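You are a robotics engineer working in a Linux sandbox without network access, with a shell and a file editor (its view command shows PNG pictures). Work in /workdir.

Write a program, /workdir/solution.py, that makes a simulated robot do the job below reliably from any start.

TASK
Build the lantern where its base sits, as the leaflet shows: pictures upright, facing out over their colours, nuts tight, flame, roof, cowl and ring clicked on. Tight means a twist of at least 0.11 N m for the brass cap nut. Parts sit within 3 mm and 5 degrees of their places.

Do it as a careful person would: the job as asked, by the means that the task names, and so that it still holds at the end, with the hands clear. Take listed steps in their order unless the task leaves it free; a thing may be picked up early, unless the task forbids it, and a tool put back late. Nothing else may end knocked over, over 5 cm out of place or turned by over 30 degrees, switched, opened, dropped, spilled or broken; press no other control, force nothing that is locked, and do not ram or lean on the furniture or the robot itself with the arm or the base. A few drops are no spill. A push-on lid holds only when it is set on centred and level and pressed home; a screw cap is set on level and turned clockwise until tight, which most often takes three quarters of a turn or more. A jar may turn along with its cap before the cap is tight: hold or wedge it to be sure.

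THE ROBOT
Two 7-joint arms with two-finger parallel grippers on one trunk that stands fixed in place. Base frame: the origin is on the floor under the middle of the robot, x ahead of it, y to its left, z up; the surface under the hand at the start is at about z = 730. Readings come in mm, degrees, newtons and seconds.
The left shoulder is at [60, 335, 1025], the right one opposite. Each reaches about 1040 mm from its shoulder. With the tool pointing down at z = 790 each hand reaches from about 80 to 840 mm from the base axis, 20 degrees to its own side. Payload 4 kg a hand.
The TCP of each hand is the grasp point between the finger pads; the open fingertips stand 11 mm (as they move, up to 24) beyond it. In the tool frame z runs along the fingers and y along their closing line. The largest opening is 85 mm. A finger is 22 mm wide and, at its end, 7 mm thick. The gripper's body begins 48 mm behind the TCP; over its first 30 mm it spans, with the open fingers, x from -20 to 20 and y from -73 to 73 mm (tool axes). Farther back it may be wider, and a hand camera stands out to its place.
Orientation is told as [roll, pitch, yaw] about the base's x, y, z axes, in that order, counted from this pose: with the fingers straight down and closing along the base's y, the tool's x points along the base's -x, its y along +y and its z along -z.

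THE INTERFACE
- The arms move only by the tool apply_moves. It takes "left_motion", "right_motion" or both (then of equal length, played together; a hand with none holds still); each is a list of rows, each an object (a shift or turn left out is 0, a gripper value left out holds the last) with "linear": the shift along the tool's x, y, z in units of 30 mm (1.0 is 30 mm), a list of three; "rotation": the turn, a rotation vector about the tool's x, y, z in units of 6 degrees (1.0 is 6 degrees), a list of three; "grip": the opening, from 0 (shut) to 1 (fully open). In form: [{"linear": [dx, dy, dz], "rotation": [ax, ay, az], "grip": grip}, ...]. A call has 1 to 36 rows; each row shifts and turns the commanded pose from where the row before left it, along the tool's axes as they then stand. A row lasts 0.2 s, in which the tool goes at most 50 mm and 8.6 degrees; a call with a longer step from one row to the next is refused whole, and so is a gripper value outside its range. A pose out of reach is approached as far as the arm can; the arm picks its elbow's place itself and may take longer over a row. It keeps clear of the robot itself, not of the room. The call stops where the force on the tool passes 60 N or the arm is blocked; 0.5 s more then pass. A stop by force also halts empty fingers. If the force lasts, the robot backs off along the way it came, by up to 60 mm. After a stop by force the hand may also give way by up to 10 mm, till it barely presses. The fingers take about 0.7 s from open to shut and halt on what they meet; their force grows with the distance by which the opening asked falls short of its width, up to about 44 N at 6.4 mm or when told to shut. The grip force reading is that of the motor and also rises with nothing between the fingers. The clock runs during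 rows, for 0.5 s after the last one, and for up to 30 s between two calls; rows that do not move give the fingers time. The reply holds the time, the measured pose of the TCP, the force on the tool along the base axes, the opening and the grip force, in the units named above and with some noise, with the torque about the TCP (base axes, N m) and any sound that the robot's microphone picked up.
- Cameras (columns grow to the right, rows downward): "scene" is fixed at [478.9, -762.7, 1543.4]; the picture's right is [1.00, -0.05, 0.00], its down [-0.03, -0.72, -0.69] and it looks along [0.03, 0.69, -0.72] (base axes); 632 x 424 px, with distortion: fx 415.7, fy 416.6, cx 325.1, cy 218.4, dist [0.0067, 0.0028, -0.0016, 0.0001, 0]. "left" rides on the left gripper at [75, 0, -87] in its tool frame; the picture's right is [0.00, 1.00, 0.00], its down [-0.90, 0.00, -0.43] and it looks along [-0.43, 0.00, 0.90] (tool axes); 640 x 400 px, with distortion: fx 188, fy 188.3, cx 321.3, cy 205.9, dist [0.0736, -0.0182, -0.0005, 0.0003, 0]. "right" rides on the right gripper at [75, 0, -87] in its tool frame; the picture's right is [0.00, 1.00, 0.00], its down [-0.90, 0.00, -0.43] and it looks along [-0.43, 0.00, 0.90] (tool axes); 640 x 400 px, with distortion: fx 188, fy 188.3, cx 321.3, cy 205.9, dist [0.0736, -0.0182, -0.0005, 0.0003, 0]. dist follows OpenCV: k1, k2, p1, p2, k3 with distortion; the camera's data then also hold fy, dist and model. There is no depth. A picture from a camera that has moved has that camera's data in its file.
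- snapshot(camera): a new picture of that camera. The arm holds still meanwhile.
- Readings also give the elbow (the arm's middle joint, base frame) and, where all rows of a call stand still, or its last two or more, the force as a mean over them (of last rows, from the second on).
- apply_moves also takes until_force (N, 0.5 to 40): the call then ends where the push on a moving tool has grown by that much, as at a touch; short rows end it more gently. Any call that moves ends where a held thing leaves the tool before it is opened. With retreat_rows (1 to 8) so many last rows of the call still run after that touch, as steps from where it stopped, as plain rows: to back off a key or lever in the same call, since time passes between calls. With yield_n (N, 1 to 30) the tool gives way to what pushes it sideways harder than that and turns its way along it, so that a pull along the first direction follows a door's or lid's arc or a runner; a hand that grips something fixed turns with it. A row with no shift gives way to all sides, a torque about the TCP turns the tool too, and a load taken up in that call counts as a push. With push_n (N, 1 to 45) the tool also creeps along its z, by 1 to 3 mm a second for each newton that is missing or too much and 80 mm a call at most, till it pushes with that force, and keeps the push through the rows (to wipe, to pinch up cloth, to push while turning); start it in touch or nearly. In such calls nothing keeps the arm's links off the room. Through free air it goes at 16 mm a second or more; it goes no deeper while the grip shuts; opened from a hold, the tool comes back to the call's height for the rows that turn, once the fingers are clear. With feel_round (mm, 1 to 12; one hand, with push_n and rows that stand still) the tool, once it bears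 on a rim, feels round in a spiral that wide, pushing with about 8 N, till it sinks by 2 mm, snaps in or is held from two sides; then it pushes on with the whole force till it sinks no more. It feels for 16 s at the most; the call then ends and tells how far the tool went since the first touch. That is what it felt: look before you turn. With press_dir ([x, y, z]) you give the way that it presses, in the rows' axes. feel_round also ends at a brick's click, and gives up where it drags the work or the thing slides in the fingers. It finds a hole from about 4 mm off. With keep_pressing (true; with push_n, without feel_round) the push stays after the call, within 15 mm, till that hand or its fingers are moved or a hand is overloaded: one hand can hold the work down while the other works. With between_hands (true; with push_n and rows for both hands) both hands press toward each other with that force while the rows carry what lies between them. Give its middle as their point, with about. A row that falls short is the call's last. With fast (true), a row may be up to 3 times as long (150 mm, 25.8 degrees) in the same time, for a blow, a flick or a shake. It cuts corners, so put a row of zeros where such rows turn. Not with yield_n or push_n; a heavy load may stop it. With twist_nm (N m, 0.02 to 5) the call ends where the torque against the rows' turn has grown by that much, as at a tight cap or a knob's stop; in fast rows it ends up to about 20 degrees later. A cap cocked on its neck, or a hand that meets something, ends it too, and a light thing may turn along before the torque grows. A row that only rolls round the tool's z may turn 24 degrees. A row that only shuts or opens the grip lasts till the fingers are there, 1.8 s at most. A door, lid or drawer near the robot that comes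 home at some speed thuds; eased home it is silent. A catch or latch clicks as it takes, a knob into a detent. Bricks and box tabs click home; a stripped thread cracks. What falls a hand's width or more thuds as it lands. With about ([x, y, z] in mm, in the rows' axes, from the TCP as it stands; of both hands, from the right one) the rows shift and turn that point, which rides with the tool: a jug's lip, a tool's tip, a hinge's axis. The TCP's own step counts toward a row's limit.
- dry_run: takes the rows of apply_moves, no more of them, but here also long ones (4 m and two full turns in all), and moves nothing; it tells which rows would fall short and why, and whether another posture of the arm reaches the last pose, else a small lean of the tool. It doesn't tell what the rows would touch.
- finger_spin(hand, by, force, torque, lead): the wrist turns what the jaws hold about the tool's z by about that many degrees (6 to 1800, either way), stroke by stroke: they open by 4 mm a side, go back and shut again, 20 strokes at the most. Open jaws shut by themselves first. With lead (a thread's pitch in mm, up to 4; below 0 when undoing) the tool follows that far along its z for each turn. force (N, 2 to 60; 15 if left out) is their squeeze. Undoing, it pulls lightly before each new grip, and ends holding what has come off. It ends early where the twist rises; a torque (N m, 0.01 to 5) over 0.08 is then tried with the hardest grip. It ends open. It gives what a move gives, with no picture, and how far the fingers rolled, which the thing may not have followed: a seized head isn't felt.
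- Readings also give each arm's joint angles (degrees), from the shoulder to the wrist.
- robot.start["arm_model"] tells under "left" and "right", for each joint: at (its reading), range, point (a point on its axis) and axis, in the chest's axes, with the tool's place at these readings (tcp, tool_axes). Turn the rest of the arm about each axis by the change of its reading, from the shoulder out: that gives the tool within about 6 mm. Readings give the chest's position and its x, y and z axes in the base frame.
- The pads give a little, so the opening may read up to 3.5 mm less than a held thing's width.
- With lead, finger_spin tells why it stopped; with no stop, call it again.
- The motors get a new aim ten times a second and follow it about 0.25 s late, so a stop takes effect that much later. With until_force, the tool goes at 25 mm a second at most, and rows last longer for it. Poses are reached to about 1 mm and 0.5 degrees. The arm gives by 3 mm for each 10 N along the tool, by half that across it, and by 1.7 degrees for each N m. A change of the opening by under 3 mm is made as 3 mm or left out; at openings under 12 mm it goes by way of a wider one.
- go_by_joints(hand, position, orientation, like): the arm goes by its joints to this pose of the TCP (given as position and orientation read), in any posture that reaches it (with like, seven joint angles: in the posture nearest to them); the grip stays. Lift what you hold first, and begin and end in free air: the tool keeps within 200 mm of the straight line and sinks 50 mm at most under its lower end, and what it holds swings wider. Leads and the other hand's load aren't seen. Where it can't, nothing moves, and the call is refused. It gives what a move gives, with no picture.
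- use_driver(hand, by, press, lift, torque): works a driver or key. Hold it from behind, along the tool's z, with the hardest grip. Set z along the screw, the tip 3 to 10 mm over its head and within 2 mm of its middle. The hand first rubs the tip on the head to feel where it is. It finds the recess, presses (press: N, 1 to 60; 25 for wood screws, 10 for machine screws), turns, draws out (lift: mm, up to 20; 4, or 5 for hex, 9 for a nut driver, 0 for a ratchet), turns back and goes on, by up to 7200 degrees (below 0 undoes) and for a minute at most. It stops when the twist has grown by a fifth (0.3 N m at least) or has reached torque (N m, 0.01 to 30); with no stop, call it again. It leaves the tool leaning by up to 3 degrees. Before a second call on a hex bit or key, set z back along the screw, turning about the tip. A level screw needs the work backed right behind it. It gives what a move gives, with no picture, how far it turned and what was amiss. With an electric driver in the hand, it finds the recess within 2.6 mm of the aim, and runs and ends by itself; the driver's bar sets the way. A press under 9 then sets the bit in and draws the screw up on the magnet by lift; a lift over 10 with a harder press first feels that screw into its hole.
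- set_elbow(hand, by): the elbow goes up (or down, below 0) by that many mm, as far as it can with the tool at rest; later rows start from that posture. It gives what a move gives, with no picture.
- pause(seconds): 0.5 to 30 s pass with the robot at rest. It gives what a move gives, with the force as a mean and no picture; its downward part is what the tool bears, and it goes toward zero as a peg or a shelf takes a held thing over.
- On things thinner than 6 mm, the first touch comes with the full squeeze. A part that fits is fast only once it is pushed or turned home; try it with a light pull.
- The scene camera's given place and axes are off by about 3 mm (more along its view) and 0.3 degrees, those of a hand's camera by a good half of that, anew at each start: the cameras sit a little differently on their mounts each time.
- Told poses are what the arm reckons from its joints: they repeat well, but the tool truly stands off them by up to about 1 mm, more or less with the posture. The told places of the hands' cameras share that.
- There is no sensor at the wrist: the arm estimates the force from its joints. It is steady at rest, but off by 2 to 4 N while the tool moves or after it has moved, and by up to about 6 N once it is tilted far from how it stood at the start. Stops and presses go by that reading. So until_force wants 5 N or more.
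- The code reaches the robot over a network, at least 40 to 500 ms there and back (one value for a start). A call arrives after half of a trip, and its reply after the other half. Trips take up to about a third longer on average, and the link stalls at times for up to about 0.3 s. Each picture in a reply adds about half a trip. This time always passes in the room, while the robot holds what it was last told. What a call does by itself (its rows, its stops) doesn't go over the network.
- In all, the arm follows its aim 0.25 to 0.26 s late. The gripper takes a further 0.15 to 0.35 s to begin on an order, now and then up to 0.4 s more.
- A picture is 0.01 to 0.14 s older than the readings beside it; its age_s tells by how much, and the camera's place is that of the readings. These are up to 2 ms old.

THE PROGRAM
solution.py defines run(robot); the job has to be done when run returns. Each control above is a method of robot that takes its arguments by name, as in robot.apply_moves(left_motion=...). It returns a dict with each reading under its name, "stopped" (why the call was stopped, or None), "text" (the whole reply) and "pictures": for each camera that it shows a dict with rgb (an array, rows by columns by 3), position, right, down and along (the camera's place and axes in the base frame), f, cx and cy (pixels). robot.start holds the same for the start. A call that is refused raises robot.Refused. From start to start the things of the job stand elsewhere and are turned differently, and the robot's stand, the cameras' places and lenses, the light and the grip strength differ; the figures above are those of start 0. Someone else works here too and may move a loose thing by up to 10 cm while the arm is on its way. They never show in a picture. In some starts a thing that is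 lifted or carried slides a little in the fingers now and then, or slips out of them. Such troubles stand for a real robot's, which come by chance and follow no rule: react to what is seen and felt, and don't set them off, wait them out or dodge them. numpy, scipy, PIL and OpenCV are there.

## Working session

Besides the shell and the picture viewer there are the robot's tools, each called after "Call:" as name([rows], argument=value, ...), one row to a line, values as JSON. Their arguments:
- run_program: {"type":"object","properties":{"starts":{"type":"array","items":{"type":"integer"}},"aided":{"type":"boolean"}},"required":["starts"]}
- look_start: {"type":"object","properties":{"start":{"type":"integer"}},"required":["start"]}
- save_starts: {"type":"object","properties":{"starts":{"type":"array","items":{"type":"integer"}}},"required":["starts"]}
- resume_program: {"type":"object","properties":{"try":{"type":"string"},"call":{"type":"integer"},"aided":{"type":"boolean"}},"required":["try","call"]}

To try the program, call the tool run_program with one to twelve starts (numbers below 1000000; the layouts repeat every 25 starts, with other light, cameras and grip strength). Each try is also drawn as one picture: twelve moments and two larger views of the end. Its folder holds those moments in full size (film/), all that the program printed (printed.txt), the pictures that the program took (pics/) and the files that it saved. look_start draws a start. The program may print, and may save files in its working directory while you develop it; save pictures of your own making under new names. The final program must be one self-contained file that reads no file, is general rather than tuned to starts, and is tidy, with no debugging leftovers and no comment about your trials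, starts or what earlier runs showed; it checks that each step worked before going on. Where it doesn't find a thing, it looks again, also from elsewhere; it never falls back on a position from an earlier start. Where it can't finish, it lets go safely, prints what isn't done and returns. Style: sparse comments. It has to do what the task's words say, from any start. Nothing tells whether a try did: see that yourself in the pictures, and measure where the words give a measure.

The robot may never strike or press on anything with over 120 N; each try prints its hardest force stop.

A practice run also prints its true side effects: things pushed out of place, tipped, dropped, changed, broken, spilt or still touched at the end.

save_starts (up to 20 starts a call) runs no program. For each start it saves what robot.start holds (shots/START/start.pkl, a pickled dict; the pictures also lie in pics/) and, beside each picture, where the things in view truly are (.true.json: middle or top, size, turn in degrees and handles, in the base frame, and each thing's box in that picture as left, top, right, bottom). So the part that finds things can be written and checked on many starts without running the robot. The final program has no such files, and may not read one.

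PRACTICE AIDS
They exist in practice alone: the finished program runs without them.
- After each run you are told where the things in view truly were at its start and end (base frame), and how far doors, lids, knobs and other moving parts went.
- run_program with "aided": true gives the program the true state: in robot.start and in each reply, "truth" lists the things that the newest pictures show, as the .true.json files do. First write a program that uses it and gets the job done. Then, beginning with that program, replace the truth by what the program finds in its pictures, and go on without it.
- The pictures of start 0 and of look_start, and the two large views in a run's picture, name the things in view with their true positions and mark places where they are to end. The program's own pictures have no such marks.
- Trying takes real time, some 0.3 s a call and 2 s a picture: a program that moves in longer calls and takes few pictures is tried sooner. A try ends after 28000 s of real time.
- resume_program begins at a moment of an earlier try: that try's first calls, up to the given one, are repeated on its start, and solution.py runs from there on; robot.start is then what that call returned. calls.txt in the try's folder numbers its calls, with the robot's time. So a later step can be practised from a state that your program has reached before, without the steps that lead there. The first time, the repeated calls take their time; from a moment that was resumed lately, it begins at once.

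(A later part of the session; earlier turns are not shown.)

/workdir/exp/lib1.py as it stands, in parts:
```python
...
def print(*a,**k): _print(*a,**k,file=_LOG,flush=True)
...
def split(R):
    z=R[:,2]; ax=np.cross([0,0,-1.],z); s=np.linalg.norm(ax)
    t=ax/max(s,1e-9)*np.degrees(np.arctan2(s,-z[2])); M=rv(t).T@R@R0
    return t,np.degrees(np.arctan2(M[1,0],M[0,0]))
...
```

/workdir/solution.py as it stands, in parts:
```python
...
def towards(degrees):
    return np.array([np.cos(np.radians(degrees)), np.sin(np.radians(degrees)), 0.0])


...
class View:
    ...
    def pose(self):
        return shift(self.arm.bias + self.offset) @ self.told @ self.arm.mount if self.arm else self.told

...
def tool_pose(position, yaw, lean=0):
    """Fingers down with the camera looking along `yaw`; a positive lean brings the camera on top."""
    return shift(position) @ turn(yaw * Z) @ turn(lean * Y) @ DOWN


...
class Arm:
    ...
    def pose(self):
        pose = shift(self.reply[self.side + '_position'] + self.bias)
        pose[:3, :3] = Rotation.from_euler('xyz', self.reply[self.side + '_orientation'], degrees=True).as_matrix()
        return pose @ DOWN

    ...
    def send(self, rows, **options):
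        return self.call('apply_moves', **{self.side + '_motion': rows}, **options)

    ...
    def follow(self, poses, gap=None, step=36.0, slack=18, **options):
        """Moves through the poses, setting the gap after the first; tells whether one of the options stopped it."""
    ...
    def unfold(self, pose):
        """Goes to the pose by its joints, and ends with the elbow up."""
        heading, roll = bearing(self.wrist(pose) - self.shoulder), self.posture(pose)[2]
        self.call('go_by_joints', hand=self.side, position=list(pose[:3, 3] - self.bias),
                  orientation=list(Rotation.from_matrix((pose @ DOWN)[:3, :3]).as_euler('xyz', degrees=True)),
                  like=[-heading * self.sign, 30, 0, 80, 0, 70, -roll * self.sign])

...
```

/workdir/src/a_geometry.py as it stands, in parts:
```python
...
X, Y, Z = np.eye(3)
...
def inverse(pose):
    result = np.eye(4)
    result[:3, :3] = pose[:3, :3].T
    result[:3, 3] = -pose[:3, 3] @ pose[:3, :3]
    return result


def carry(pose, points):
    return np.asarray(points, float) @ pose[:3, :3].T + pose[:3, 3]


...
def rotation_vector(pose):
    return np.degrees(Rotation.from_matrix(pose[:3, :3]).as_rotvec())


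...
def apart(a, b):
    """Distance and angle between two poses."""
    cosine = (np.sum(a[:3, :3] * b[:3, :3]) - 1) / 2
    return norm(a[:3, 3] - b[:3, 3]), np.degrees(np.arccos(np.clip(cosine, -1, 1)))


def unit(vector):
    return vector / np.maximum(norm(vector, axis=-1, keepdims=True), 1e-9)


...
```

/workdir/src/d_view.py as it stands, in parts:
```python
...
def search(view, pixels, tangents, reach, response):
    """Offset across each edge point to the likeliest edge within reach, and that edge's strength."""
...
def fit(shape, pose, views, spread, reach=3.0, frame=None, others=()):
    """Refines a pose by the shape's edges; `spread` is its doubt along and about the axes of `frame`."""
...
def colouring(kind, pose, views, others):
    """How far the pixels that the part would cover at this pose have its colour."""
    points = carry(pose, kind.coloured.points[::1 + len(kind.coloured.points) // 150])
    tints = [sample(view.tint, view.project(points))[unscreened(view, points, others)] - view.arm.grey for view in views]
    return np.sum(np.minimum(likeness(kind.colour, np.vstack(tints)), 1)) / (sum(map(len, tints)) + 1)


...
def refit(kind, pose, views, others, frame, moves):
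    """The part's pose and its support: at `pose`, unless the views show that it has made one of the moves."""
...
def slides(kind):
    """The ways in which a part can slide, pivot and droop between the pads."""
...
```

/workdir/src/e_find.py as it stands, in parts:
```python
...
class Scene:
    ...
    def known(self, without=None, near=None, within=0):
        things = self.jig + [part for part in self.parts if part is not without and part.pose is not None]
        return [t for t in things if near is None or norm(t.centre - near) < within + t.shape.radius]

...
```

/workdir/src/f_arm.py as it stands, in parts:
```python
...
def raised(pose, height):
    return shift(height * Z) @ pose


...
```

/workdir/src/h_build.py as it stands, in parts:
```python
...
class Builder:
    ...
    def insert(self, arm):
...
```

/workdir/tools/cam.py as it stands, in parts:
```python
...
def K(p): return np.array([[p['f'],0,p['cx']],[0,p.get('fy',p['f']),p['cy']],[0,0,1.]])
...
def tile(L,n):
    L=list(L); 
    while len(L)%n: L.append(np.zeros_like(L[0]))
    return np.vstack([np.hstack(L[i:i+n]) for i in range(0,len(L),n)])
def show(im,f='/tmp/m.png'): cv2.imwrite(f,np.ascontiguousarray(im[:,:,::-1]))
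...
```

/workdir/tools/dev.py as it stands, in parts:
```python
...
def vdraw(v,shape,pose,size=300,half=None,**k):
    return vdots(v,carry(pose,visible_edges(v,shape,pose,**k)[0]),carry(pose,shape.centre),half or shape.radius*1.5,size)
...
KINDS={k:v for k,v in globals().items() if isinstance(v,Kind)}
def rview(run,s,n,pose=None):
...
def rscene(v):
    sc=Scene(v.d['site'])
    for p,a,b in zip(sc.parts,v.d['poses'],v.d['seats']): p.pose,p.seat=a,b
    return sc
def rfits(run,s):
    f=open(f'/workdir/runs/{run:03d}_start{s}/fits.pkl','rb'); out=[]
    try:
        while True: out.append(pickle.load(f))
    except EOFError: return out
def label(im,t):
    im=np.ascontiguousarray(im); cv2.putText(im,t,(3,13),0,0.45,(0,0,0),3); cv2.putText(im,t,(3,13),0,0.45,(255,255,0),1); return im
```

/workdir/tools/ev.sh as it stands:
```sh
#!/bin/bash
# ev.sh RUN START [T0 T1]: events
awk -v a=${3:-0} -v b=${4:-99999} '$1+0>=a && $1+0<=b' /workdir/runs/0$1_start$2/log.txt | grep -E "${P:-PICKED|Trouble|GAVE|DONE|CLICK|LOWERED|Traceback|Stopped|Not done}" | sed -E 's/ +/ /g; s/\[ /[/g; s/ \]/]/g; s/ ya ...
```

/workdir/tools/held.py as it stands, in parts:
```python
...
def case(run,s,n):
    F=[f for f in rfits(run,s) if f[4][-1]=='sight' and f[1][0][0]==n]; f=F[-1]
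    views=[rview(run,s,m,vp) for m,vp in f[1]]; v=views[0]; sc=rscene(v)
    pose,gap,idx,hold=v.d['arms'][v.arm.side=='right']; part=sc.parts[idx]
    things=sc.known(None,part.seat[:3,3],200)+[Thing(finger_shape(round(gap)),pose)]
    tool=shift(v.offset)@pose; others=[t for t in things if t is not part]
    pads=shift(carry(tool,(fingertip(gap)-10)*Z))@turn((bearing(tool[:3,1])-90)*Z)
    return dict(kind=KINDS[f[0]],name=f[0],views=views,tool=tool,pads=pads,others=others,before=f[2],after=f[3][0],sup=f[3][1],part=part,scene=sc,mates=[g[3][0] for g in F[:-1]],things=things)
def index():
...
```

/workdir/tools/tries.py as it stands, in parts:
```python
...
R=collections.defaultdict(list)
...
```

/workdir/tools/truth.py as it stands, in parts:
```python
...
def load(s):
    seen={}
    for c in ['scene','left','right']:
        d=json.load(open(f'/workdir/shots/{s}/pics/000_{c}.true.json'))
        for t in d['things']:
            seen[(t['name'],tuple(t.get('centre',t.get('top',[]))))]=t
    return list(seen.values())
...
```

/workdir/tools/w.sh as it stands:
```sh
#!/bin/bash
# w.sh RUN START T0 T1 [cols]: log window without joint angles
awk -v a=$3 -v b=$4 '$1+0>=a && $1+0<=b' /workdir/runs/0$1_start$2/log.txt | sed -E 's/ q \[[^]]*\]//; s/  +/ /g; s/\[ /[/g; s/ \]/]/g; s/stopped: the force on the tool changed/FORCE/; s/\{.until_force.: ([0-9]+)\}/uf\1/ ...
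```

```bash
cd /workdir && cat > /tmp/real.py <<'E'
import sys,time; sys.path.insert(0,'/workdir/tools')
from held import *
ims=[]
for a in sys.argv[1:]:
    run,s,n=map(int,a.split(':')); d=case(run,s,n)
    t0=time.time(); p,sup=refit(d['kind'],d['before'],d['views'],d['others'],d['pads'],slides(d['kind']))
    print(s,n,d['name'],'d',p[:3,3]-d['before'][:3,3],'rot',rotation_vector(p@inverse(d['before'])),'sup %.2f'%sup,'old d',d['after'][:3,3]-d['before'][:3,3],'sup %.2f'%d['sup'])
    ims+=[label(vdraw(v,d['kind'],q,280,others=d['others']),f'{s}:{v.n} {t}') for v in d['views'] for q,t in((d['after'],'old'),(p,'new'))]
show(tile(ims,4))
E
OMP_NUM_THREADS=1 python /tmp/real.py 18:317:50 18:301:242 16:121:205
```

```text
317 50 BATTERY d [-1.04 -0.32 -0.82] rot [-0.48  0.9   0.  ] sup 0.43 old d [ 2.52 -0.73 -0.33] sup 0.50
301 242 RING d [-0.74 -1.06 -1.74] rot [ 0.12  0.03 -0.04] sup 0.68 old d [-0.7  -2.64 -0.42] sup 0.62
121 205 RING d [ 0.05 -0.86 -1.64] rot [-0.13  0.02  0.03] sup 0.58 old d [ 0.07 -2.46 -0.77] sup 0.51
```

View /tmp/m.png

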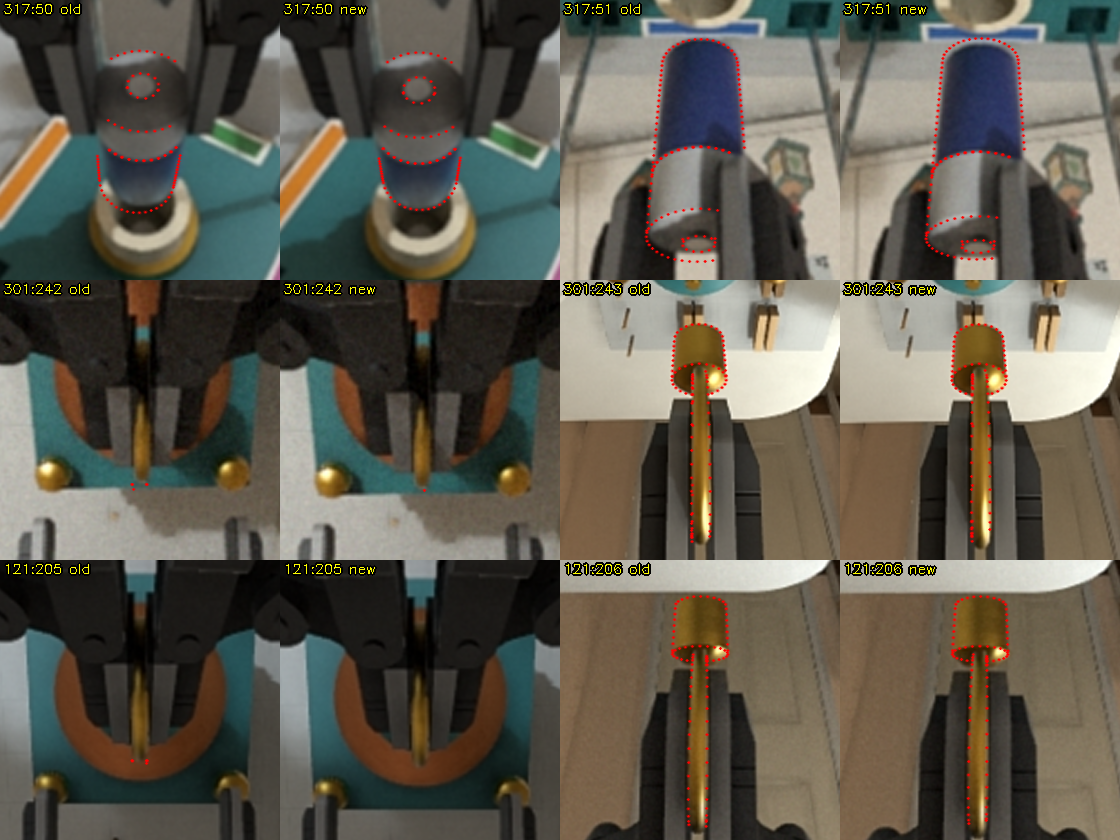

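```bash
cd /workdir && cat > /tmp/ang.py <<'E'
import sys,time,collections; sys.path.insert(0,'/workdir/tools')
from held import *
I=pickle.load(open('/tmp/index.pkl','rb')); R=collections.defaultdict(list); cache={}
for c in I:
    if c['k'] or c['proud'] is None: continue
    key=c['run'],c['s']
    if key not in cache: cache={key:rfits(*key)}
    f=[f for f in cache[key] if f[4][-1]=='sight' and f[1][0][0]==c['n']][-1]
    if len(f[1])<2: R[c['name'],'none'].append(c['proud']>5); continue
    own,h=f[1][0][1],f[1][1][1]; x=unit(np.cross(own[:3,0],Z)); s=unit(f[2][:3,3]-h[:3,3])
    R[c['name'],'along' if abs(s@x)>0.75 else 'mid' if abs(s@x)>0.45 else 'across'].append(c['proud']>5)
for k in sorted(R): print(k,sum(R[k]),len(R[k]),end=' | ')
E
OMP_NUM_THREADS=1 python /tmp/ang.py; echo; cat tools/tries.py | head -40
```

```text
('BATTERY', 'across') 0 4 | ('BATTERY', 'along') 1 11 | ('BATTERY', 'mid') 2 9 | ('BODY', 'across') 0 9 | ('BODY', 'along') 0 4 | ('BODY', 'mid') 2 11 | ('COWL', 'along') 0 8 | ('COWL', 'mid') 0 14 | ('CUP', 'across') 0 10 | ('CUP', 'along') 0 3 | ('CUP', 'mid') 0 11 | ('FLAME', 'along') 0 6 | ('FLAME', 'mid') 1 18 | ('FRAME', 'across') 0 1 | ('FRAME', 'along') 0 22 | ('NUT', 'across') 0 1 | ('NUT', 'along') 3 56 | ('NUT', 'mid') 0 31 | ('PANEL', 'across') 33 97 | ('PANEL', 'mid') 0 1 | ('POST', 'across') 11 38 | ('POST', 'along') 7 47 | ('POST', 'mid') 1 11 | ('RING', 'across') 0 1 | ('RING', 'along') 4 21 | ('ROOF', 'along') 0 14 | ('ROOF', 'mid') 0 8 | 
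import sys,glob,re,collections
R=collections.defaultdict(list)
for run in sys.argv[1:]:
  for f in sorted(glob.glob(f'/workdir/runs/0{run}_start*/log.txt')):
    cur=[]; s=f.split('start')[1].split('/')[0]
    for l in open(f):
        if m:=re.match(r' *([\d.]+) LOWERED (.*) proud ([-\d.]+)',l): cur.append(float(m[3])); t0=m[1] if len(cur)==1 else t0
        if m:=re.match(r' *([\d.]+) (DONE|GAVE UP) (\w+ ?\w*?) ',l):
            name=m[3].replace(' real',''); R[name].append((s,t0,cur)); cur=[]
for k,v in R.items():
    ok=[c[-1] for s,t,c in v if len(c)==1]
    print(k,len(v),'first-try',len(ok),'proud %.1f..%.1f'%(min(ok),max(ok)) if ok else '',' '.join(f'{s}@{float(t):.0f}:'+','.join('%.0f'%x for x in c[:4])+(f'..({len(c)})' if len(c)>4 else '') for s,t,c in v if len(c)>1))
```

```bash
cd /workdir && cat > tools/conf2.py <<'E'
import sys,time,collections; sys.path.insert(0,'/workdir/tools')
from dev import *
def height(kind,seat,views,others,m=0.08):
    R=[]
    for h in range(0,22,4):
        p,s=fit(kind,raised(seat,h),views,(1.5,1.5,2,1.5,1.5,3),3.5,others=others); R.append((s+0.3*colouring(kind,p,views,others)-m*(h>0),p,s))
    return max(R,key=lambda r:r[0])[1:]
R=collections.defaultdict(list)
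run=int(sys.argv[1])
for f in sorted(glob.glob(f'/workdir/runs/0{run}_start*')):
    s=int(f.split('start')[1])
    for f in rfits(run,s):
        if f[4][-1]!='confirm' or f[0] not in sys.argv[2:]: continue
        V=[rview(run,s,n,p) for n,p in f[1]]; sc=rscene(V[0]); K=KINDS[f[0]]
        part=min((p for p in sc.parts if p.shape is K and p.pose is not None),key=lambda p:apart(p.seat,f[2])[0]); others=sc.known(part,part.centre,200)
        out=[]
        for low in 0,8:
            seat=raised(f[2],-low)
            sc_=[]
            for h in range(0,22,4):
                p,su=fit(K,raised(seat,h),V,(1.5,1.5,2,1.5,1.5,3),3.5,others=others); sc_.append((su+0.3*colouring(K,p,V,others),carry(p,K.centre)[2]-carry(seat,K.centre)[2]))
            near=max([a for a,z in sc_ if z<4],default=0); far=max([(a,z) for a,z in sc_ if z>=4],default=(0,0))
            out+=[far[0]-near,far[1]]
        R[f[0]].append((s,V[0].n,*out))
for k,v in R.items():
    v=np.array(v); print(k,len(v),'seated: far-near pct',np.percentile(v[:,2],[50,90,97,100]),'proud 8: pct',np.percentile(v[:,4],[0,3,10,50]),'worst',[(int(a[0]),int(a[1]),round(a[2],2),round(a[3],1)) for a in v[np.argsort(-v[:,2])[:3]].tolist()])
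E
(OMP_NUM_THREADS=1 python tools/conf2.py 18 POST NUT CUP BODY > /tmp/a.txt 2>&1 & OMP_NUM_THREADS=1 python tools/conf2.py 18 BATTERY FLAME PANEL FRAME ROOF COWL RING > /tmp/b.txt 2>&1; wait; cat /tmp/a.txt /tmp/b.txt)
```

```text
CUP 12 seated: far-near pct [-0.34 -0.29 -0.27 -0.27] proud 8: pct [0.35 0.36 0.36 0.39] worst [(314, 30, -0.27, 5.4), (317, 36, -0.29, 7.4), (324, 44, -0.3, 6.7)]
BODY 12 seated: far-near pct [-0.33 -0.26 -0.24 -0.23] proud 8: pct [0.26 0.26 0.26 0.35] worst [(313, 41, -0.23, 5.4), (310, 50, -0.25, 4.3), (320, 38, -0.26, 4.7)]
POST 48 seated: far-near pct [-0.1  -0.06 -0.02  0.03] proud 8: pct [-0.04 -0.    0.02  0.1 ] worst [(311, 88, 0.03, 10.9), (307, 66, -0.01, 5.3), (324, 87, -0.04, 4.1)]
NUT 86 seated: far-near pct [-0.31 -0.12 -0.04  0.02] proud 8: pct [0.08 0.12 0.14 0.25] worst [(307, 153, 0.02, 4.1), (300, 157, -0.02, 5.5), (313, 127, -0.03, 5.0)]
BATTERY 12 seated: far-near pct [-0.16 -0.07 -0.06 -0.05] proud 8: pct [-0.02  0.01  0.07  0.15] worst [(311, 60, -0.05, 6.8), (324, 60, -0.07, 4.5), (307, 49, -0.08, 5.1)]
FLAME 12 seated: far-near pct [-0.26 -0.14 -0.13 -0.13] proud 8: pct [0.09 0.13 0.21 0.25] worst [(311, 72, -0.13, 5.3), (324, 72, -0.14, 5.3), (307, 61, -0.15, 4.8)]
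PANEL 46 seated: far-near pct [-0.16 -0.08 -0.07 -0.05] proud 8: pct [0.04 0.09 0.13 0.16] worst [(311, 210, -0.05, 15.2), (300, 114, -0.06, 5.9), (324, 113, -0.07, 10.9)]
FRAME 11 seated: far-near pct [-0.31 -0.27 -0.23 -0.22] proud 8: pct [0.25 0.25 0.25 0.32] worst [(300, 138, -0.22, 7.1), (314, 129, -0.27, 7.2), (307, 112, -0.27, 7.5)]
ROOF 11 seated: far-near pct [-0.35 -0.22 -0.21 -0.21] proud 8: pct [0.24 0.25 0.27 0.32] worst [(307, 160, -0.21, 6.4), (301, 220, -0.22, 5.2), (300, 198, -0.24, 6.0)]
COWL 11 seated: far-near pct [-0.34 -0.3  -0.26 -0.24] proud 8: pct [0.21 0.23 0.28 0.32] worst [(301, 228, -0.24, 5.2), (324, 175, -0.3, 6.8), (307, 168, -0.3, 7.7)]
RING 11 seated: far-near pct [-0.17 -0.13 -0.12 -0.12] proud 8: pct [0.08 0.08 0.08 0.13] worst [(307, 180, -0.12, 6.1), (321, 190, -0.13, 7.9), (313, 172, -0.13, 7.4)]
```

```bash
cd /workdir && tools/ev.sh 18 311 560 900 | head -30; T=$(grep "PICKED flower" runs/018_start311/log.txt | head -1 | awk '{print $1}'); tools/w.sh 18 311 $(python -c "print($T+12, $T+45)") 170
```

```text
 571.8 PICKED flame top right cost 2.2 open 56 lean 46->45 
 615.8 PICKED flame top right cost 0.9 open 56 lean 8->9 
 643.2 LOWERED flame top proud 1.8 
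 675.9 DONE flame top  
 695.4 PICKED post left cost 2.1 open 38 lean 27->27 
 726.8 LOWERED post proud 0.5 
 729.9 DONE post  
 747.7 PICKED post left cost 1.1 open 38 lean 18->18 
 779.1 LOWERED post proud 4.4 
 798.4 LOWERED post proud 4.4 
 803.7 LOWERED post proud 4.2 
 831.1 LOWERED post proud 4.1 
 849.8 LOWERED post proud 4.0 
 850.7 LOWERED post proud 3.4 
 857.0 DONE post  
 876.3 PICKED post left cost 1.1 open 38 lean 18->18 
1002.0 l insert 6 uf7 [657.2 30.9 993.8] [0.4 18. -179.6] F [-1.5 0.9 5.9] g 2.9 31.5
1003.1 l insert 2 [657.7 29.6 993.8] [0. 17.9 -179.5] F [-0.6 0.9 12.7] g 2.9 31.1
1004.3 l insert 2 [657.6 29.7 993.4] [0. 17.9 -179.9] F [-2.5 1.9 17.1] g 2.9 31.7
1005.4 l insert 2 [656.4 29.8 992.1] [0.3 17.4 -179.7] F [-6.5 2.9 23.] g 2.9 31.7
1006.6 l insert 2 [655.9 29.1 990.2] [0. 17.3 -179.4] F [-7.7 2.4 26.1] g 2.9 32.0
1009.4 l lower 17 uf7 [654.9 30.4 981.5] [-0.3 15.9 -179.4] F [-3.6 1.5 2.7] g 2.9 32.0 stopped in row 10 (left hand): the force on the tool changed by as much as was ask
1011.7 l lower 12 uf7 [655. 31.1 981.4] [-0.1 16.1 -179.5] F [-3.2 2.1 0.] g 2.9 31.1 stopped in row 8 (left hand): the force on the tool changed by as much as was asked;
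1011.7 LOWERED flower panel proud 114.0 
1013.1 l insert 3 uf12 [657.2 31.9 991.2] [-0.3 16.4 -179.6] F [0.7 0.6 -1.5] g 2.9 31.3
1014.0 l sight 1 [657.1 32.4 991.3] [-0.3 16.4 -179.6] F [0.4 0.3 -1.4] g 2.9 32.0
1015.0 l sight 1 [657.1 32.4 991.2] [-0.3 16.3 -179.6] F [0.4 0.3 -1.5] g 2.9 31.0
1015.0 fit POST [103, 104] sup 0.27 d [-1. 0.5 -0.1] rot [-0.1 0.1 0.2] -> [713.9 30.8 750.3] t0.1@21 off [-0.6 -0.5 0.5] [-0.8 0.3 0.3]
1015.0 fit POST [103, 104] sup 0.52 d [0. 0.1 0.] rot [-0.1 0.1 -0.2] -> [604.8 30.5 750.4] t0.1@47 off [-0.6 -0.5 0.5] [-0.8 0.3 0.3]
1015.0 held PANEL [103, 104] sup 0.25 d [0.7 -0.1 -0.] rot [0. -0. -0.1] off [-0.6 -0.5 0.5] [-0.8 0.3 0.3] cpu 2
1015.0 SIGHT flower panel part [659.1 33.2 881.8] t1.1@-18 seat [660.2 31.2 757.8] t0.0@0 yaw 0.4/0.2 
1019.0 l insert 1 uf7 [658.1 33. 986.4] [-0.6 17.3 180.] F [-0.2 1.4 -0.5] g 2.9 32.0
1020.2 l insert 2 [657. 32.3 987.8] [0.1 17.3 -179.3] F [-0.6 3.5 -1.3] g 2.9 31.1
1021.3 l insert 2 [655.9 31.6 987.9] [-0.1 17.6 -179.4] F [0.1 3.6 -0.2] g 3.1 31.8
1022.5 l insert 2 [656.4 31.2 988.3] [0. 17.4 -179.8] F [-0.5 5.4 -0.1] g 3.1 32.0
1023.6 l insert 2 [656.4 31.2 988.] [0. 17.5 -179.8] F [-0.4 5.5 0.1] g 3.1 31.8
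1027.0 l lower 17 uf7 [656.6 32.1 980.9] [-0.3 17.9 -179.6] F [-0.6 4.3 -0.7] g 2.9 31.5 stopped in row 13 (left hand): the force on the tool changed by as much as was as
1029.2 l lower 11 uf7 [656.4 32. 980.6] [-0.2 18.3 -179.4] F [-0.7 2.1 1.2] g 2.9 31.4 stopped in row 8 (left hand): the force on the tool changed by as much as was asked
1029.2 LOWERED flower panel proud 113.5 
1030.6 l insert 3 uf12 [656.8 30.7 991.8] [0.4 17.9 -179.7] F [0.3 1.1 -0.6] g 2.9 31.9
1031.5 l sight 1 [656.5 31.4 991.3] [0.3 17.8 -179.7] F [-0.2 1.5 -0.6] g 2.9 31.6
```

```bash
cd /workdir && python tools/tries.py 18 | grep -E "panel|post" | cut -c1-330; for s in 320; do grep -E " (insert|lower) |LOWERED|SIGHT" runs/018_start$s/log.txt | awk '/SIGHT (flower|wave|sun|leaf)/{p=1} p{print} /LOWERED/{p=0}' | sed -E 's/ q \[[^]]*\]//; s/ M \[[^]]*\]//; s/  +/ /g; s/\{.until_force.: ([0-9]+)\}/uf/; s/ g [0-9.]+ [0-9.]+//' | cut -c1-115 | head -48; done
```

```text
post 48 first-try 35 proud -0.2..2.7 300@982:134,1 301@708:24,22,23,22..(26) 303@1011:132,0 310@639:133,0 311@779:4,4,4,4..(6) 313@580:133,0 313@745:133,0 314@699:132,0 317@641:133,1 317@703:133,0 320@627:132,2 321@718:132,0 324@689:133,0
flower panel 12 first-try 8 proud 0.1..0.8 301@1675:118,0 307@742:117,1 311@1012:114,114,98,105..(24) 313@811:118,1
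wave panel 12 first-try 7 proud -0.1..2.0 311@1894:118,0 314@812:118,118,0 317@875:118,0 321@999:119,1 324@908:120,120,120,2
sun panel 12 first-try 6 proud 0.0..0.6 300@1345:118,0 307@861:118,117,-0 310@894:118,0 311@1960:118,0 314@878:120,120,120,120..(9) 317@935:118,1
leaf panel 12 first-try 9 proud -0.1..0.5 300@1431:4,2 311@2037:138,137,140,122..(8) 314@1084:6,1
 734.1 SIGHT flower panel part [662.1 29.7 907.3] t0.7@157 seat [660.8 29.9 758.8] t0.0@0 yaw -0.3/0.3 
 737.2 l insert 6 uf [658.2 30.4 988.3] [ 0.3 17.5 -179.6] F [-1.6 -0.3 -0.6]
 738.2 l insert 2 [657.2 28.8 987.8] [ 0.1 17. -179.7] F [-1.2 0.4 -0.3]
 739.1 l insert 2 [657.6 30. 988.1] [ 0.3 17.6 -179.6] F [-1.8 0.3 0.2]
 740.1 l insert 2 [657.5 28.9 987.9] [ -0.4 17.1 -179.3] F [-1. 1.6 0.4]
 741.1 l insert 2 [657.1 30. 988.2] [ 0.3 17.6 -179.6] F [-0.8 1.8 -0.1]
 745.1 l lower 17 uf [657.8 29.4 968.9] [ 0.2 17.5 -179.6] F [-0.7 2.6 0.7]
 749.5 l lower 19 uf [658.8 29.2 877.9] [ 0.2 17.5 -179.7] F [-0.3 -0.3 1. ]
 751.7 l lower 8 uf [658.7 28.9 867.7] [ 0.2 17.7 -179.7] F [-1.4 1.5 4.3]
 751.7 LOWERED flower panel proud 0.1 
 788.6 SIGHT wave panel part [711.5 -32.1 904. ] t3.2@69 seat [716.2 -25.9 758.7] t0.0@0 yaw -90.3/-89.9 
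 794.2 l insert 5 uf [714.6 -21.1 989. ] [-1.3 33. 89.5] F [-0.8 -0.2 1.4]
 795.2 l insert 2 [716.3 -21.3 988. ] [-1.3 33.1 89.5] F [-0.3 0.1 2.4]
 796.2 l insert 2 [716.6 -21. 989. ] [-1.5 32.6 89.4] F [-0.2 0.2 1.1]
 797.2 l insert 2 [716.5 -21. 988.7] [-1.3 33.1 90. ] F [-0.3 0.7 1.3]
 798.2 l insert 2 [715.5 -20.8 988.6] [-1.3 33. 89.5] F [-0.8 0.9 1.7]
 802.1 l lower 17 uf [715.9 -21.3 968.6] [-1.2 33.1 89.5] F [0.2 2. 0.6]
 806.5 l lower 19 uf [715.6 -21.2 877.4] [-1.2 33.1 89.5] F [-0.9 1.2 -0.9]
 809.0 l lower 8 uf [715.5 -21.2 870.4] [-1.2 33. 89.5] F [-1.2 1.2 2.5] stopped in row 8 (left hand): the force on
 810.1 l lower 3 uf [716.4 -21.3 870.1] [-1. 32.9 89.6] F [-2.6 1.6 7.8]
 810.1 LOWERED wave panel proud 2.0 
 842.4 SIGHT sun panel part [661.2 -79.8 906.8] t0.2@-4 seat [661.4 -80.3 758.6] t0.0@0 yaw -179.8/179.7 
 845.8 l insert 6 uf [661.8 -79.6 989.2] [ -0.1 17.8 -179.9] F [-2.7 1.3 -0.4]
 846.8 l insert 2 [659.7 -81.3 988.8] [ -0.1 17.8 179.3] F [-1.7 2.6 -0.6]
 847.8 l insert 2 [660. -80.1 988.8] [ 0. 18.3 179.3] F [-1.7 2.7 -0.1]
 848.8 l insert 2 [660. -80.2 988.1] [ -0.1 17.7 179.8] F [-2.4 2.7 -0.6]
 849.7 l insert 2 [659.9 -80. 989.4] [ 0. 18.3 179.8] F [-2.3 2.5 0.3]
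 853.7 l lower 17 uf [658.8 -79.9 969.3] [ 0. 18.2 179.8] F [-0.8 1.3 -0.1]
 858.1 l lower 19 uf [658.7 -80.3 877.3] [ -0.1 18.2 179.8] F [ 0.5 1.9 -0.7]
 860.3 l lower 8 uf [659. -80.3 868.7] [ 0. 18.1 179.8] F [0.6 3. 3.4]
 860.3 LOWERED sun panel proud 0.4 
 891.0 SIGHT leaf panel part [605.3 -24.9 907.4] t0.1@-152 seat [605.7 -25.4 758.6] t0.0@0 yaw 90.5/90.6 
 894.1 l insert 6 uf [605.9 -23.5 989.4] [ 0.1 -8.9 -89.5] F [-1.2 0.6 0.4]
 895.1 l insert 2 [605.7 -23.6 989. ] [ 0.1 -8.9 -89. ] F [-1.5 0.7 -0.4]
 896.1 l insert 2 [606.9 -25.2 987.8] [ -0.4 -8.8 -89.4] F [-1.2 1.9 1.2]
 897.1 l insert 2 [605.8 -24.1 988.9] [ 0. -9.4 -89.5] F [-1.7 2.4 0.8]
 898.1 l insert 2 [605.7 -24.2 988.6] [ 0. -8.9 -89.5] F [-2. 3.1 1.1]
 900.7 l lower 17 uf [605.9 -24.4 985. ] [ 0.3 -9.1 -89.6] F [-0.7 1.6 0.2] stopped in row 10 (left hand): the forc
 904.1 l lower 14 uf [605.7 -23.4 969.9] [ -0.1 -8.7 -89.1] F [-2.2 1. -1.2]
 908.5 l lower 19 uf [605. -23.5 879.2] [ 0. -8.8 -89.2] F [0.1 1.5 0.3]
 910.9 l lower 8 uf [605.2 -24. 868.2] [ -0.1 -8.8 -89.2] F [-1. 3.2 3.7]
 910.9 LOWERED leaf panel proud 0.1 
```

```bash
cd /workdir && cat > /tmp/ac.py <<'E'
import re,glob,numpy as np
np.set_printoptions(precision=2,suppress=True)
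S=[];Z=[]
for f in glob.glob('/workdir/runs/01[68]_start*/log.txt'):
    cur=[]; z=[]
    for l in open(f):
        m=re.search(r' [lr] (\w+) (\d+) (\{.*?\})? *\[(.*?)\] \[(.*?)\]',l)
        if not m: continue
        p=np.r_[np.array(m[4].split(),float),np.array(m[5].split(),float)[:2]]
        if m[1]=='insert' and m[2]=='2' and not m[3]: cur.append(p)
        else:
            if len(cur)==4 and m[1]=='lower': S.append(cur+[p])
            cur=[]
        if m[1]=='sight': z.append(p)
        else:
            if len(z)>=2: Z.append(z[1]-z[0])
            z=[]
S=np.array(S); print(len(S))
for lag in 1,2,3: print(lag,'var of diff',np.mean(np.minimum((S[:,lag:4]-S[:,:4-lag])**2,9),(0,1)))
m=S[:,:4].mean(1)
for k in range(4): print('lower end - settle',k,np.mean(np.minimum((S[:,4]-S[:,k])**2,9),0))
print('still rows',np.std(Z,0),len(Z))
E
python /tmp/ac.py
```

```text
470
1 var of diff [0.47 0.53 0.73 0.12 0.11]
2 var of diff [0.37 0.37 0.53 0.11 0.09]
3 var of diff [0.34 0.35 0.59 0.08 0.07]
lower end - settle 0 [0.45 0.5  8.41 0.08 0.11]
lower end - settle 1 [0.43 0.41 8.36 0.13 0.12]
lower end - settle 2 [0.49 0.59 8.33 0.12 0.14]
lower end - settle 3 [0.27 0.25 8.32 0.02 0.03]
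still rows [0.03 0.04 0.06 0.01 0.02] 207
```

```bash
cd /workdir && cp solution.py old/solution_018.py && cat > exp/x19.py <<'E'

def run(robot):
    np.set_printoptions(precision=2, suppress=True, linewidth=200)
    import pickle
    a = Arm(robot, 'left'); home = tool_pose((600, 60, 1010), 180, 18); a.unfold(home); a.follow([home]); out = {}
    def test(name, dz, rows, n=16, tail=0, **o):
        P = []
        for k in range(n):
            d = home[2, :3] * dz * (-1) ** (k + 1) / rows / 30
            s = a.send([{'linear': list(d)}] * rows + [{}] * tail, **o)
            P.append(np.r_[a.pose[:3, 3] - home[:3, 3], rotation_vector(a.pose @ inverse(home))])
        P = np.array(P); out[name] = P; R = P.copy(); R[::2] -= P[::2].mean(0); R[1::2] -= P[1::2].mean(0)
        print(name, 'std', R.std(0), 'ac %.2f' % ((R[1:] * R[:-1]).sum() / (R * R).sum()), 'down-up', (P[::2].mean(0) - P[1::2].mean(0))[:3])
    test('tiny', 0.002, 1); test('0.05', 0.05, 1); test('0.3', 0.3, 1); test('0.3 uf', 0.3, 1, until_force=7)
    test('3', 3, 3); test('3 tail', 3, 3, tail=3); test('3 uf', 3, 3, until_force=7); test('20 uf', 20, 17, until_force=7)
    test('3 yield', 3, 3, yield_n=20)
    pickle.dump(out, open('out.pkl', 'wb'))
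E
cat src/*.py exp/x19.py > solution.py; python -m py_compile solution.py
```

```text
(no output)
```

Call:
run_program(starts=[0], aided=true)

```text
start 0: the program ran to its end; ended at 248 s after 146 calls; force stops 0; side effects: none; picture: runs/019_start0/film.png
truly, at the start (base frame, mm): candle cup middle [473.0, -390.0, 750.0], turned 27.0 degrees; candle body middle [605.0, -315.0, 759.0], turned 180.0 degrees; battery middle [612.0, -425.0, 743.0], turned 1.0 degrees; grooved post middle [760.0, 310.0, 802.0], turned -90.0 degrees; grooved post middle [760.0, 250.0, 802.0], turned -90.0 degrees; grooved post middle [760.0, 190.0, 802.0], turned -90.0 degrees; grooved post middle [760.0, 130.0, 802.0], turned -90.0 degrees; leaf panel middle [665.0, 280.0, 797.0], turned -90.0 degrees; sun panel middle [560.0, 165.0, 797.0], turned -90.0 degrees; wave panel middle [560.0, 280.0, 797.0], turned -90.0 degrees; flower panel middle [665.0, 165.0, 797.0], turned -90.0 degrees; top frame middle [715.0, -310.0, 755.0], turned -90.0 degrees; flame top middle [500.0, -310.0, 758.0], turned 18.0 degrees; brass cap nut middle [821.0, 60.0, 740.0], turned -74.0 degrees; brass cap nut middle [515.0, 256.0, 749.0], turned -169.0 degrees; brass cap nut middle [473.0, 157.0, 749.0], turned 22.0 degrees
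truly, at the end (base frame, mm): candle cup middle [473.0, -390.0, 750.0], turned 27.0 degrees; candle body middle [605.0, -315.0, 759.0], turned 180.0 degrees; battery middle [612.0, -425.0, 743.0], turned 1.0 degrees; grooved post middle [760.0, 310.0, 802.0], turned -90.0 degrees; grooved post middle [760.0, 250.0, 802.0], turned -90.0 degrees; grooved post middle [760.0, 190.0, 802.0], turned -90.0 degrees; grooved post middle [760.0, 130.0, 802.0], turned -90.0 degrees; leaf panel middle [665.0, 280.0, 797.0], turned -90.0 degrees; sun panel middle [560.0, 165.0, 797.0], turned -90.0 degrees; wave panel middle [560.0, 280.0, 797.0], turned -90.0 degrees; flower panel middle [665.0, 165.0, 797.0], turned -90.0 degrees; top frame middle [715.0, -310.0, 755.0], turned -90.0 degrees; flame top middle [500.0, -310.0, 758.0], turned 18.0 degrees; brass cap nut middle [821.0, 60.0, 740.0], turned -74.0 degrees; brass cap nut middle [515.0, 256.0, 749.0], turned -169.0 degrees; brass cap nut middle [473.0, 157.0, 749.0], turned 22.0 degrees
tiny std [0.   0.   0.02 0.   0.   0.  ] ac 0.00 down-up [0.   0.   0.01]
0.05 std [0. 0. 0. 0. 0. 0.] ac 0.94 down-up [0. 0. 0.]
0.3 std [0.06 0.06 0.31 0.   0.   0.  ] ac 0.00 down-up [ 0.04  0.01 -0.45]
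0.3 uf std [0.   0.02 0.   0.   0.   0.  ] ac 0.00 down-up [0.   0.01 0.  ]
3 std [0.22 0.14 0.37 0.03 0.02 0.01] ac 0.05 down-up [ 0.02 -0.06 -3.18]
3 tail std [0.18 0.11 0.28 0.   0.   0.  ] ac 0.04 down-up [ 0.03 -0.02 -3.06]
3 uf std [0.19 0.1  0.31 0.03 0.03 0.01] ac -0.02 down-up [-0.1   0.16 -3.44]
20 uf std [0.28 0.25 0.31 0.02 0.03 0.01] ac 0.14 down-up [ -0.81   0.06 -20.11]
3 yield std [0.15 0.14 0.28 0.03 0.03 0.01] ac 0.01 down-up [-0.06  0.2  -3.23]
```

```bash
cd /workdir && python - <<'E'
import pickle,numpy as np
np.set_printoptions(precision=1,suppress=True,linewidth=200)
o=pickle.load(open('runs/019_start0/out.pkl','rb'))
for k in '0.05','0.3','0.3 uf','3 tail','20 uf': print(k); print(o[k][:,:3].T)
E
cat > exp/x19.py <<'E'

def run(robot):
    import pickle
    a = Arm(robot, 'left'); home = tool_pose((600, 60, 1010), 180, 18); a.unfold(home); a.follow([home]); out = []
    rs = np.random.RandomState(0); at = np.zeros(3)
    for k in range(420):
        size = rs.choice([0.3, 0.45, 0.6, 0.8, 1.1, 1.5, 3, 6, 12]); d = Z if size > 2 else towards(rs.uniform(0, 360))
        d = d * size * (-1 if d @ at > rs.normal(0, 8 if size > 2 else 2) else 1); at = at + d
        rows = int(np.ceil(size / 1.5)); uf = size > 2 or k % 2
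        a.send([{'linear': list(d @ home[:3, :3] / rows / 30)}] * rows + [{}] * (not uf), **({'until_force': 7} if uf else {}))
        out.append(np.r_[size, uf, d, at, a.pose[:3, 3] - home[:3, 3], rotation_vector(a.pose @ inverse(home))])
    pickle.dump(np.array(out), open('out.pkl', 'wb'))
E
cat src/*.py exp/x19.py > solution.py; python -m py_compile solution.py
```

```text
0.05
[[-0.1 -0.1 -0.1 -0.1 -0.1 -0.1 -0.1 -0.1 -0.1 -0.1 -0.1 -0.1 -0.1 -0.1 -0.1 -0.1]
 [-0.5 -0.5 -0.5 -0.5 -0.5 -0.5 -0.5 -0.5 -0.5 -0.5 -0.5 -0.5 -0.5 -0.5 -0.5 -0.5]
 [-0.1 -0.1 -0.1 -0.1 -0.1 -0.1 -0.1 -0.1 -0.1 -0.1 -0.1 -0.1 -0.1 -0.1 -0.1 -0.1]]
0.3
[[ 0.1 -0.1  0.1  0.1  0.1  0.   0.1  0.1  0.   0.   0.   0.   0.   0.   0.   0. ]
 [-0.4 -0.3 -0.5 -0.6 -0.4 -0.5 -0.5 -0.5 -0.5 -0.5 -0.5 -0.5 -0.5 -0.5 -0.5 -0.5]
 [-1.1  0.  -0.9  0.  -0.9 -0.1 -0.8  0.  -0.9 -0.9 -0.9 -0.9 -0.9 -0.9 -0.9 -0.9]]
0.3 uf
[[ 0.   0.   0.   0.   0.   0.   0.   0.   0.   0.   0.   0.   0.   0.   0.   0. ]
 [-0.5 -0.5 -0.5 -0.5 -0.5 -0.6 -0.5 -0.5 -0.5 -0.5 -0.5 -0.5 -0.5 -0.5 -0.5 -0.5]
 [-0.9 -0.9 -0.9 -0.9 -0.9 -0.9 -0.9 -0.9 -0.9 -0.9 -0.9 -0.9 -0.9 -0.9 -0.9 -0.9]]
3 tail
[[ 0.2  0.1  0.3  0.4  0.6  0.6  0.  -0.1  0.2  0.2  0.4  0.2  0.3  0.3  0.2  0.3]
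 [-0.6 -0.4 -0.6 -0.6 -0.9 -0.6 -0.5 -0.7 -0.6 -0.7 -0.6 -0.6 -0.5 -0.5 -0.6 -0.6]
 [-3.2  0.  -3.8  0.1 -3.5 -0.3 -3.6 -0.9 -3.5 -0.8 -3.5 -0.6 -3.5 -0.3 -3.6 -0.9]]
20 uf
[[ -0.4  -0.2  -0.8   0.3  -0.7   0.1  -0.4   0.4  -1.    0.2  -1.    0.4  -0.1   0.6  -0.5  -0.2]
 [ -0.5  -0.6  -0.3  -0.4  -0.3  -0.2  -0.4  -1.   -0.2  -0.2  -0.9  -0.7  -0.2  -0.2  -0.2  -0.2]
 [-20.7  -0.3 -20.4  -0.2 -20.2  -0.1 -20.8  -0.4 -20.2  -0.4 -20.3  -0.5 -20.9  -0.6 -19.7   0.2]]
```

Call:
run_program(starts=[0], aided=true)

```text
start 0: the program ran to its end; ended at 570 s after 422 calls; force stops 0; side effects: none; picture: runs/020_start0/film.png
truly, at the start (base frame, mm): candle cup middle [473.0, -390.0, 750.0], turned 27.0 degrees; candle body middle [605.0, -315.0, 759.0], turned 180.0 degrees; battery middle [612.0, -425.0, 743.0], turned 1.0 degrees; grooved post middle [760.0, 310.0, 802.0], turned -90.0 degrees; grooved post middle [760.0, 250.0, 802.0], turned -90.0 degrees; grooved post middle [760.0, 190.0, 802.0], turned -90.0 degrees; grooved post middle [760.0, 130.0, 802.0], turned -90.0 degrees; leaf panel middle [665.0, 280.0, 797.0], turned -90.0 degrees; sun panel middle [560.0, 165.0, 797.0], turned -90.0 degrees; wave panel middle [560.0, 280.0, 797.0], turned -90.0 degrees; flower panel middle [665.0, 165.0, 797.0], turned -90.0 degrees; top frame middle [715.0, -310.0, 755.0], turned -90.0 degrees; flame top middle [500.0, -310.0, 758.0], turned 18.0 degrees; brass cap nut middle [821.0, 60.0, 740.0], turned -74.0 degrees; brass cap nut middle [515.0, 256.0, 749.0], turned -169.0 degrees; brass cap nut middle [473.0, 157.0, 749.0], turned 22.0 degrees
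truly, at the end (base frame, mm): candle cup middle [473.0, -390.0, 750.0], turned 27.0 degrees; candle body middle [605.0, -315.0, 759.0], turned 180.0 degrees; battery middle [612.0, -425.0, 743.0], turned 1.0 degrees; grooved post middle [760.0, 310.0, 802.0], turned -90.0 degrees; grooved post middle [760.0, 250.0, 802.0], turned -90.0 degrees; grooved post middle [760.0, 190.0, 802.0], turned -90.0 degrees; grooved post middle [760.0, 130.0, 802.0], turned -90.0 degrees; leaf panel middle [665.0, 280.0, 797.0], turned -90.0 degrees; sun panel middle [560.0, 165.0, 797.0], turned -90.0 degrees; wave panel middle [560.0, 280.0, 797.0], turned -90.0 degrees; flower panel middle [665.0, 165.0, 797.0], turned -90.0 degrees; top frame middle [715.0, -310.0, 755.0], turned -90.0 degrees; flame top middle [500.0, -310.0, 758.0], turned 18.0 degrees; brass cap nut middle [821.0, 60.0, 740.0], turned -74.0 degrees; brass cap nut middle [515.0, 256.0, 749.0], turned -169.0 degrees; brass cap nut middle [473.0, 157.0, 749.0], turned 22.0 degrees
```

```bash
cd /workdir && python - <<'E'
import pickle,numpy as np
np.set_printoptions(precision=2,suppress=True,linewidth=200)
o=pickle.load(open('runs/020_start0/out.pkl','rb'))
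err=o[:,8:11]-o[:,5:8]; de=np.diff(err,axis=0); mv=np.diff(o[:,8:11],axis=0); o1=o[1:]
print('err std',err.std(0),'mean by quarter',[q.mean(0) for q in np.array_split(err,4)])
e0=err-err.mean(0)
for s in np.unique(o[:,0]):
  for uf in 0,1:
    k=(o1[:,0]==s)&(o1[:,1]==uf)
    if k.sum():
        u=o1[k,2:5]/s; al=np.sum(mv[k]*u,1); side=mv[k]-al[:,None]*u
        print(s,uf,k.sum(),'along %.2f+-%.2f'%(al.mean(),al.std()),'unmoved',np.sum(np.abs(mv[k]).max(1)<0.11),'side',side.std(0),'signed',(side*u[:,2:]).mean(0),'keep',np.sum(e0[1:][k]*e0[:-1][k],0)/np.sum(e0[:-1][k]**2,0))
E
```

```text
err std [0.4  0.36 0.36] mean by quarter [array([ 0.28, -0.44, -0.31]), array([ 0.03, -0.5 , -0.83]), array([ 0.07, -0.77, -0.66]), array([-0.18, -0.78, -0.72])]
0.3 0 21 along 0.21+-0.42 unmoved 12 side [0.29 0.19 0.33] signed [0. 0. 0.] keep [0.55 0.66 0.66]
0.3 1 30 along 0.17+-0.37 unmoved 17 side [0.15 0.12 0.21] signed [0. 0. 0.] keep [0.92 0.52 0.84]
0.45 0 24 along 0.24+-0.37 unmoved 13 side [0.35 0.22 0.17] signed [0. 0. 0.] keep [0.39 0.38 0.92]
0.45 1 26 along 0.41+-0.55 unmoved 8 side [0.36 0.24 0.32] signed [0. 0. 0.] keep [0.3  0.1  0.55]
0.6 0 26 along 0.59+-0.63 unmoved 7 side [0.28 0.16 0.34] signed [0. 0. 0.] keep [0.33 0.21 0.5 ]
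0.6 1 14 along 0.82+-0.56 unmoved 3 side [0.33 0.16 0.21] signed [0. 0. 0.] keep [ 0.46 -0.45  0.69]
0.8 0 26 along 0.87+-0.47 unmoved 2 side [0.26 0.3  0.27] signed [0. 0. 0.] keep [0.29 0.31 0.53]
0.8 1 30 along 0.73+-0.53 unmoved 6 side [0.26 0.26 0.26] signed [0. 0. 0.] keep [0.36 0.4  0.78]
1.1 0 19 along 1.27+-0.38 unmoved 0 side [0.28 0.26 0.37] signed [0. 0. 0.] keep [0.41 0.33 0.67]
1.1 1 29 along 1.13+-0.30 unmoved 0 side [0.3  0.32 0.25] signed [0. 0. 0.] keep [0.56 0.56 0.56]
1.5 0 24 along 1.34+-0.26 unmoved 0 side [0.29 0.27 0.35] signed [0. 0. 0.] keep [0.6  0.5  0.43]
1.5 1 21 along 1.53+-0.46 unmoved 0 side [0.32 0.31 0.4 ] signed [0. 0. 0.] keep [0.67 0.01 0.34]
3.0 1 45 along 3.13+-0.43 unmoved 0 side [0.35 0.3  0.  ] signed [0.13 0.06 0.  ] keep [0.2  0.61 0.33]
6.0 1 42 along 6.04+-0.39 unmoved 0 side [0.41 0.37 0.  ] signed [ 0.15 -0.07  0.  ] keep [0.44 0.41 0.6 ]
12.0 1 42 along 11.95+-0.31 unmoved 0 side [0.53 0.31 0.  ] signed [ 0.26 -0.06  0.  ] keep [0.16 0.44 0.6 ]
```

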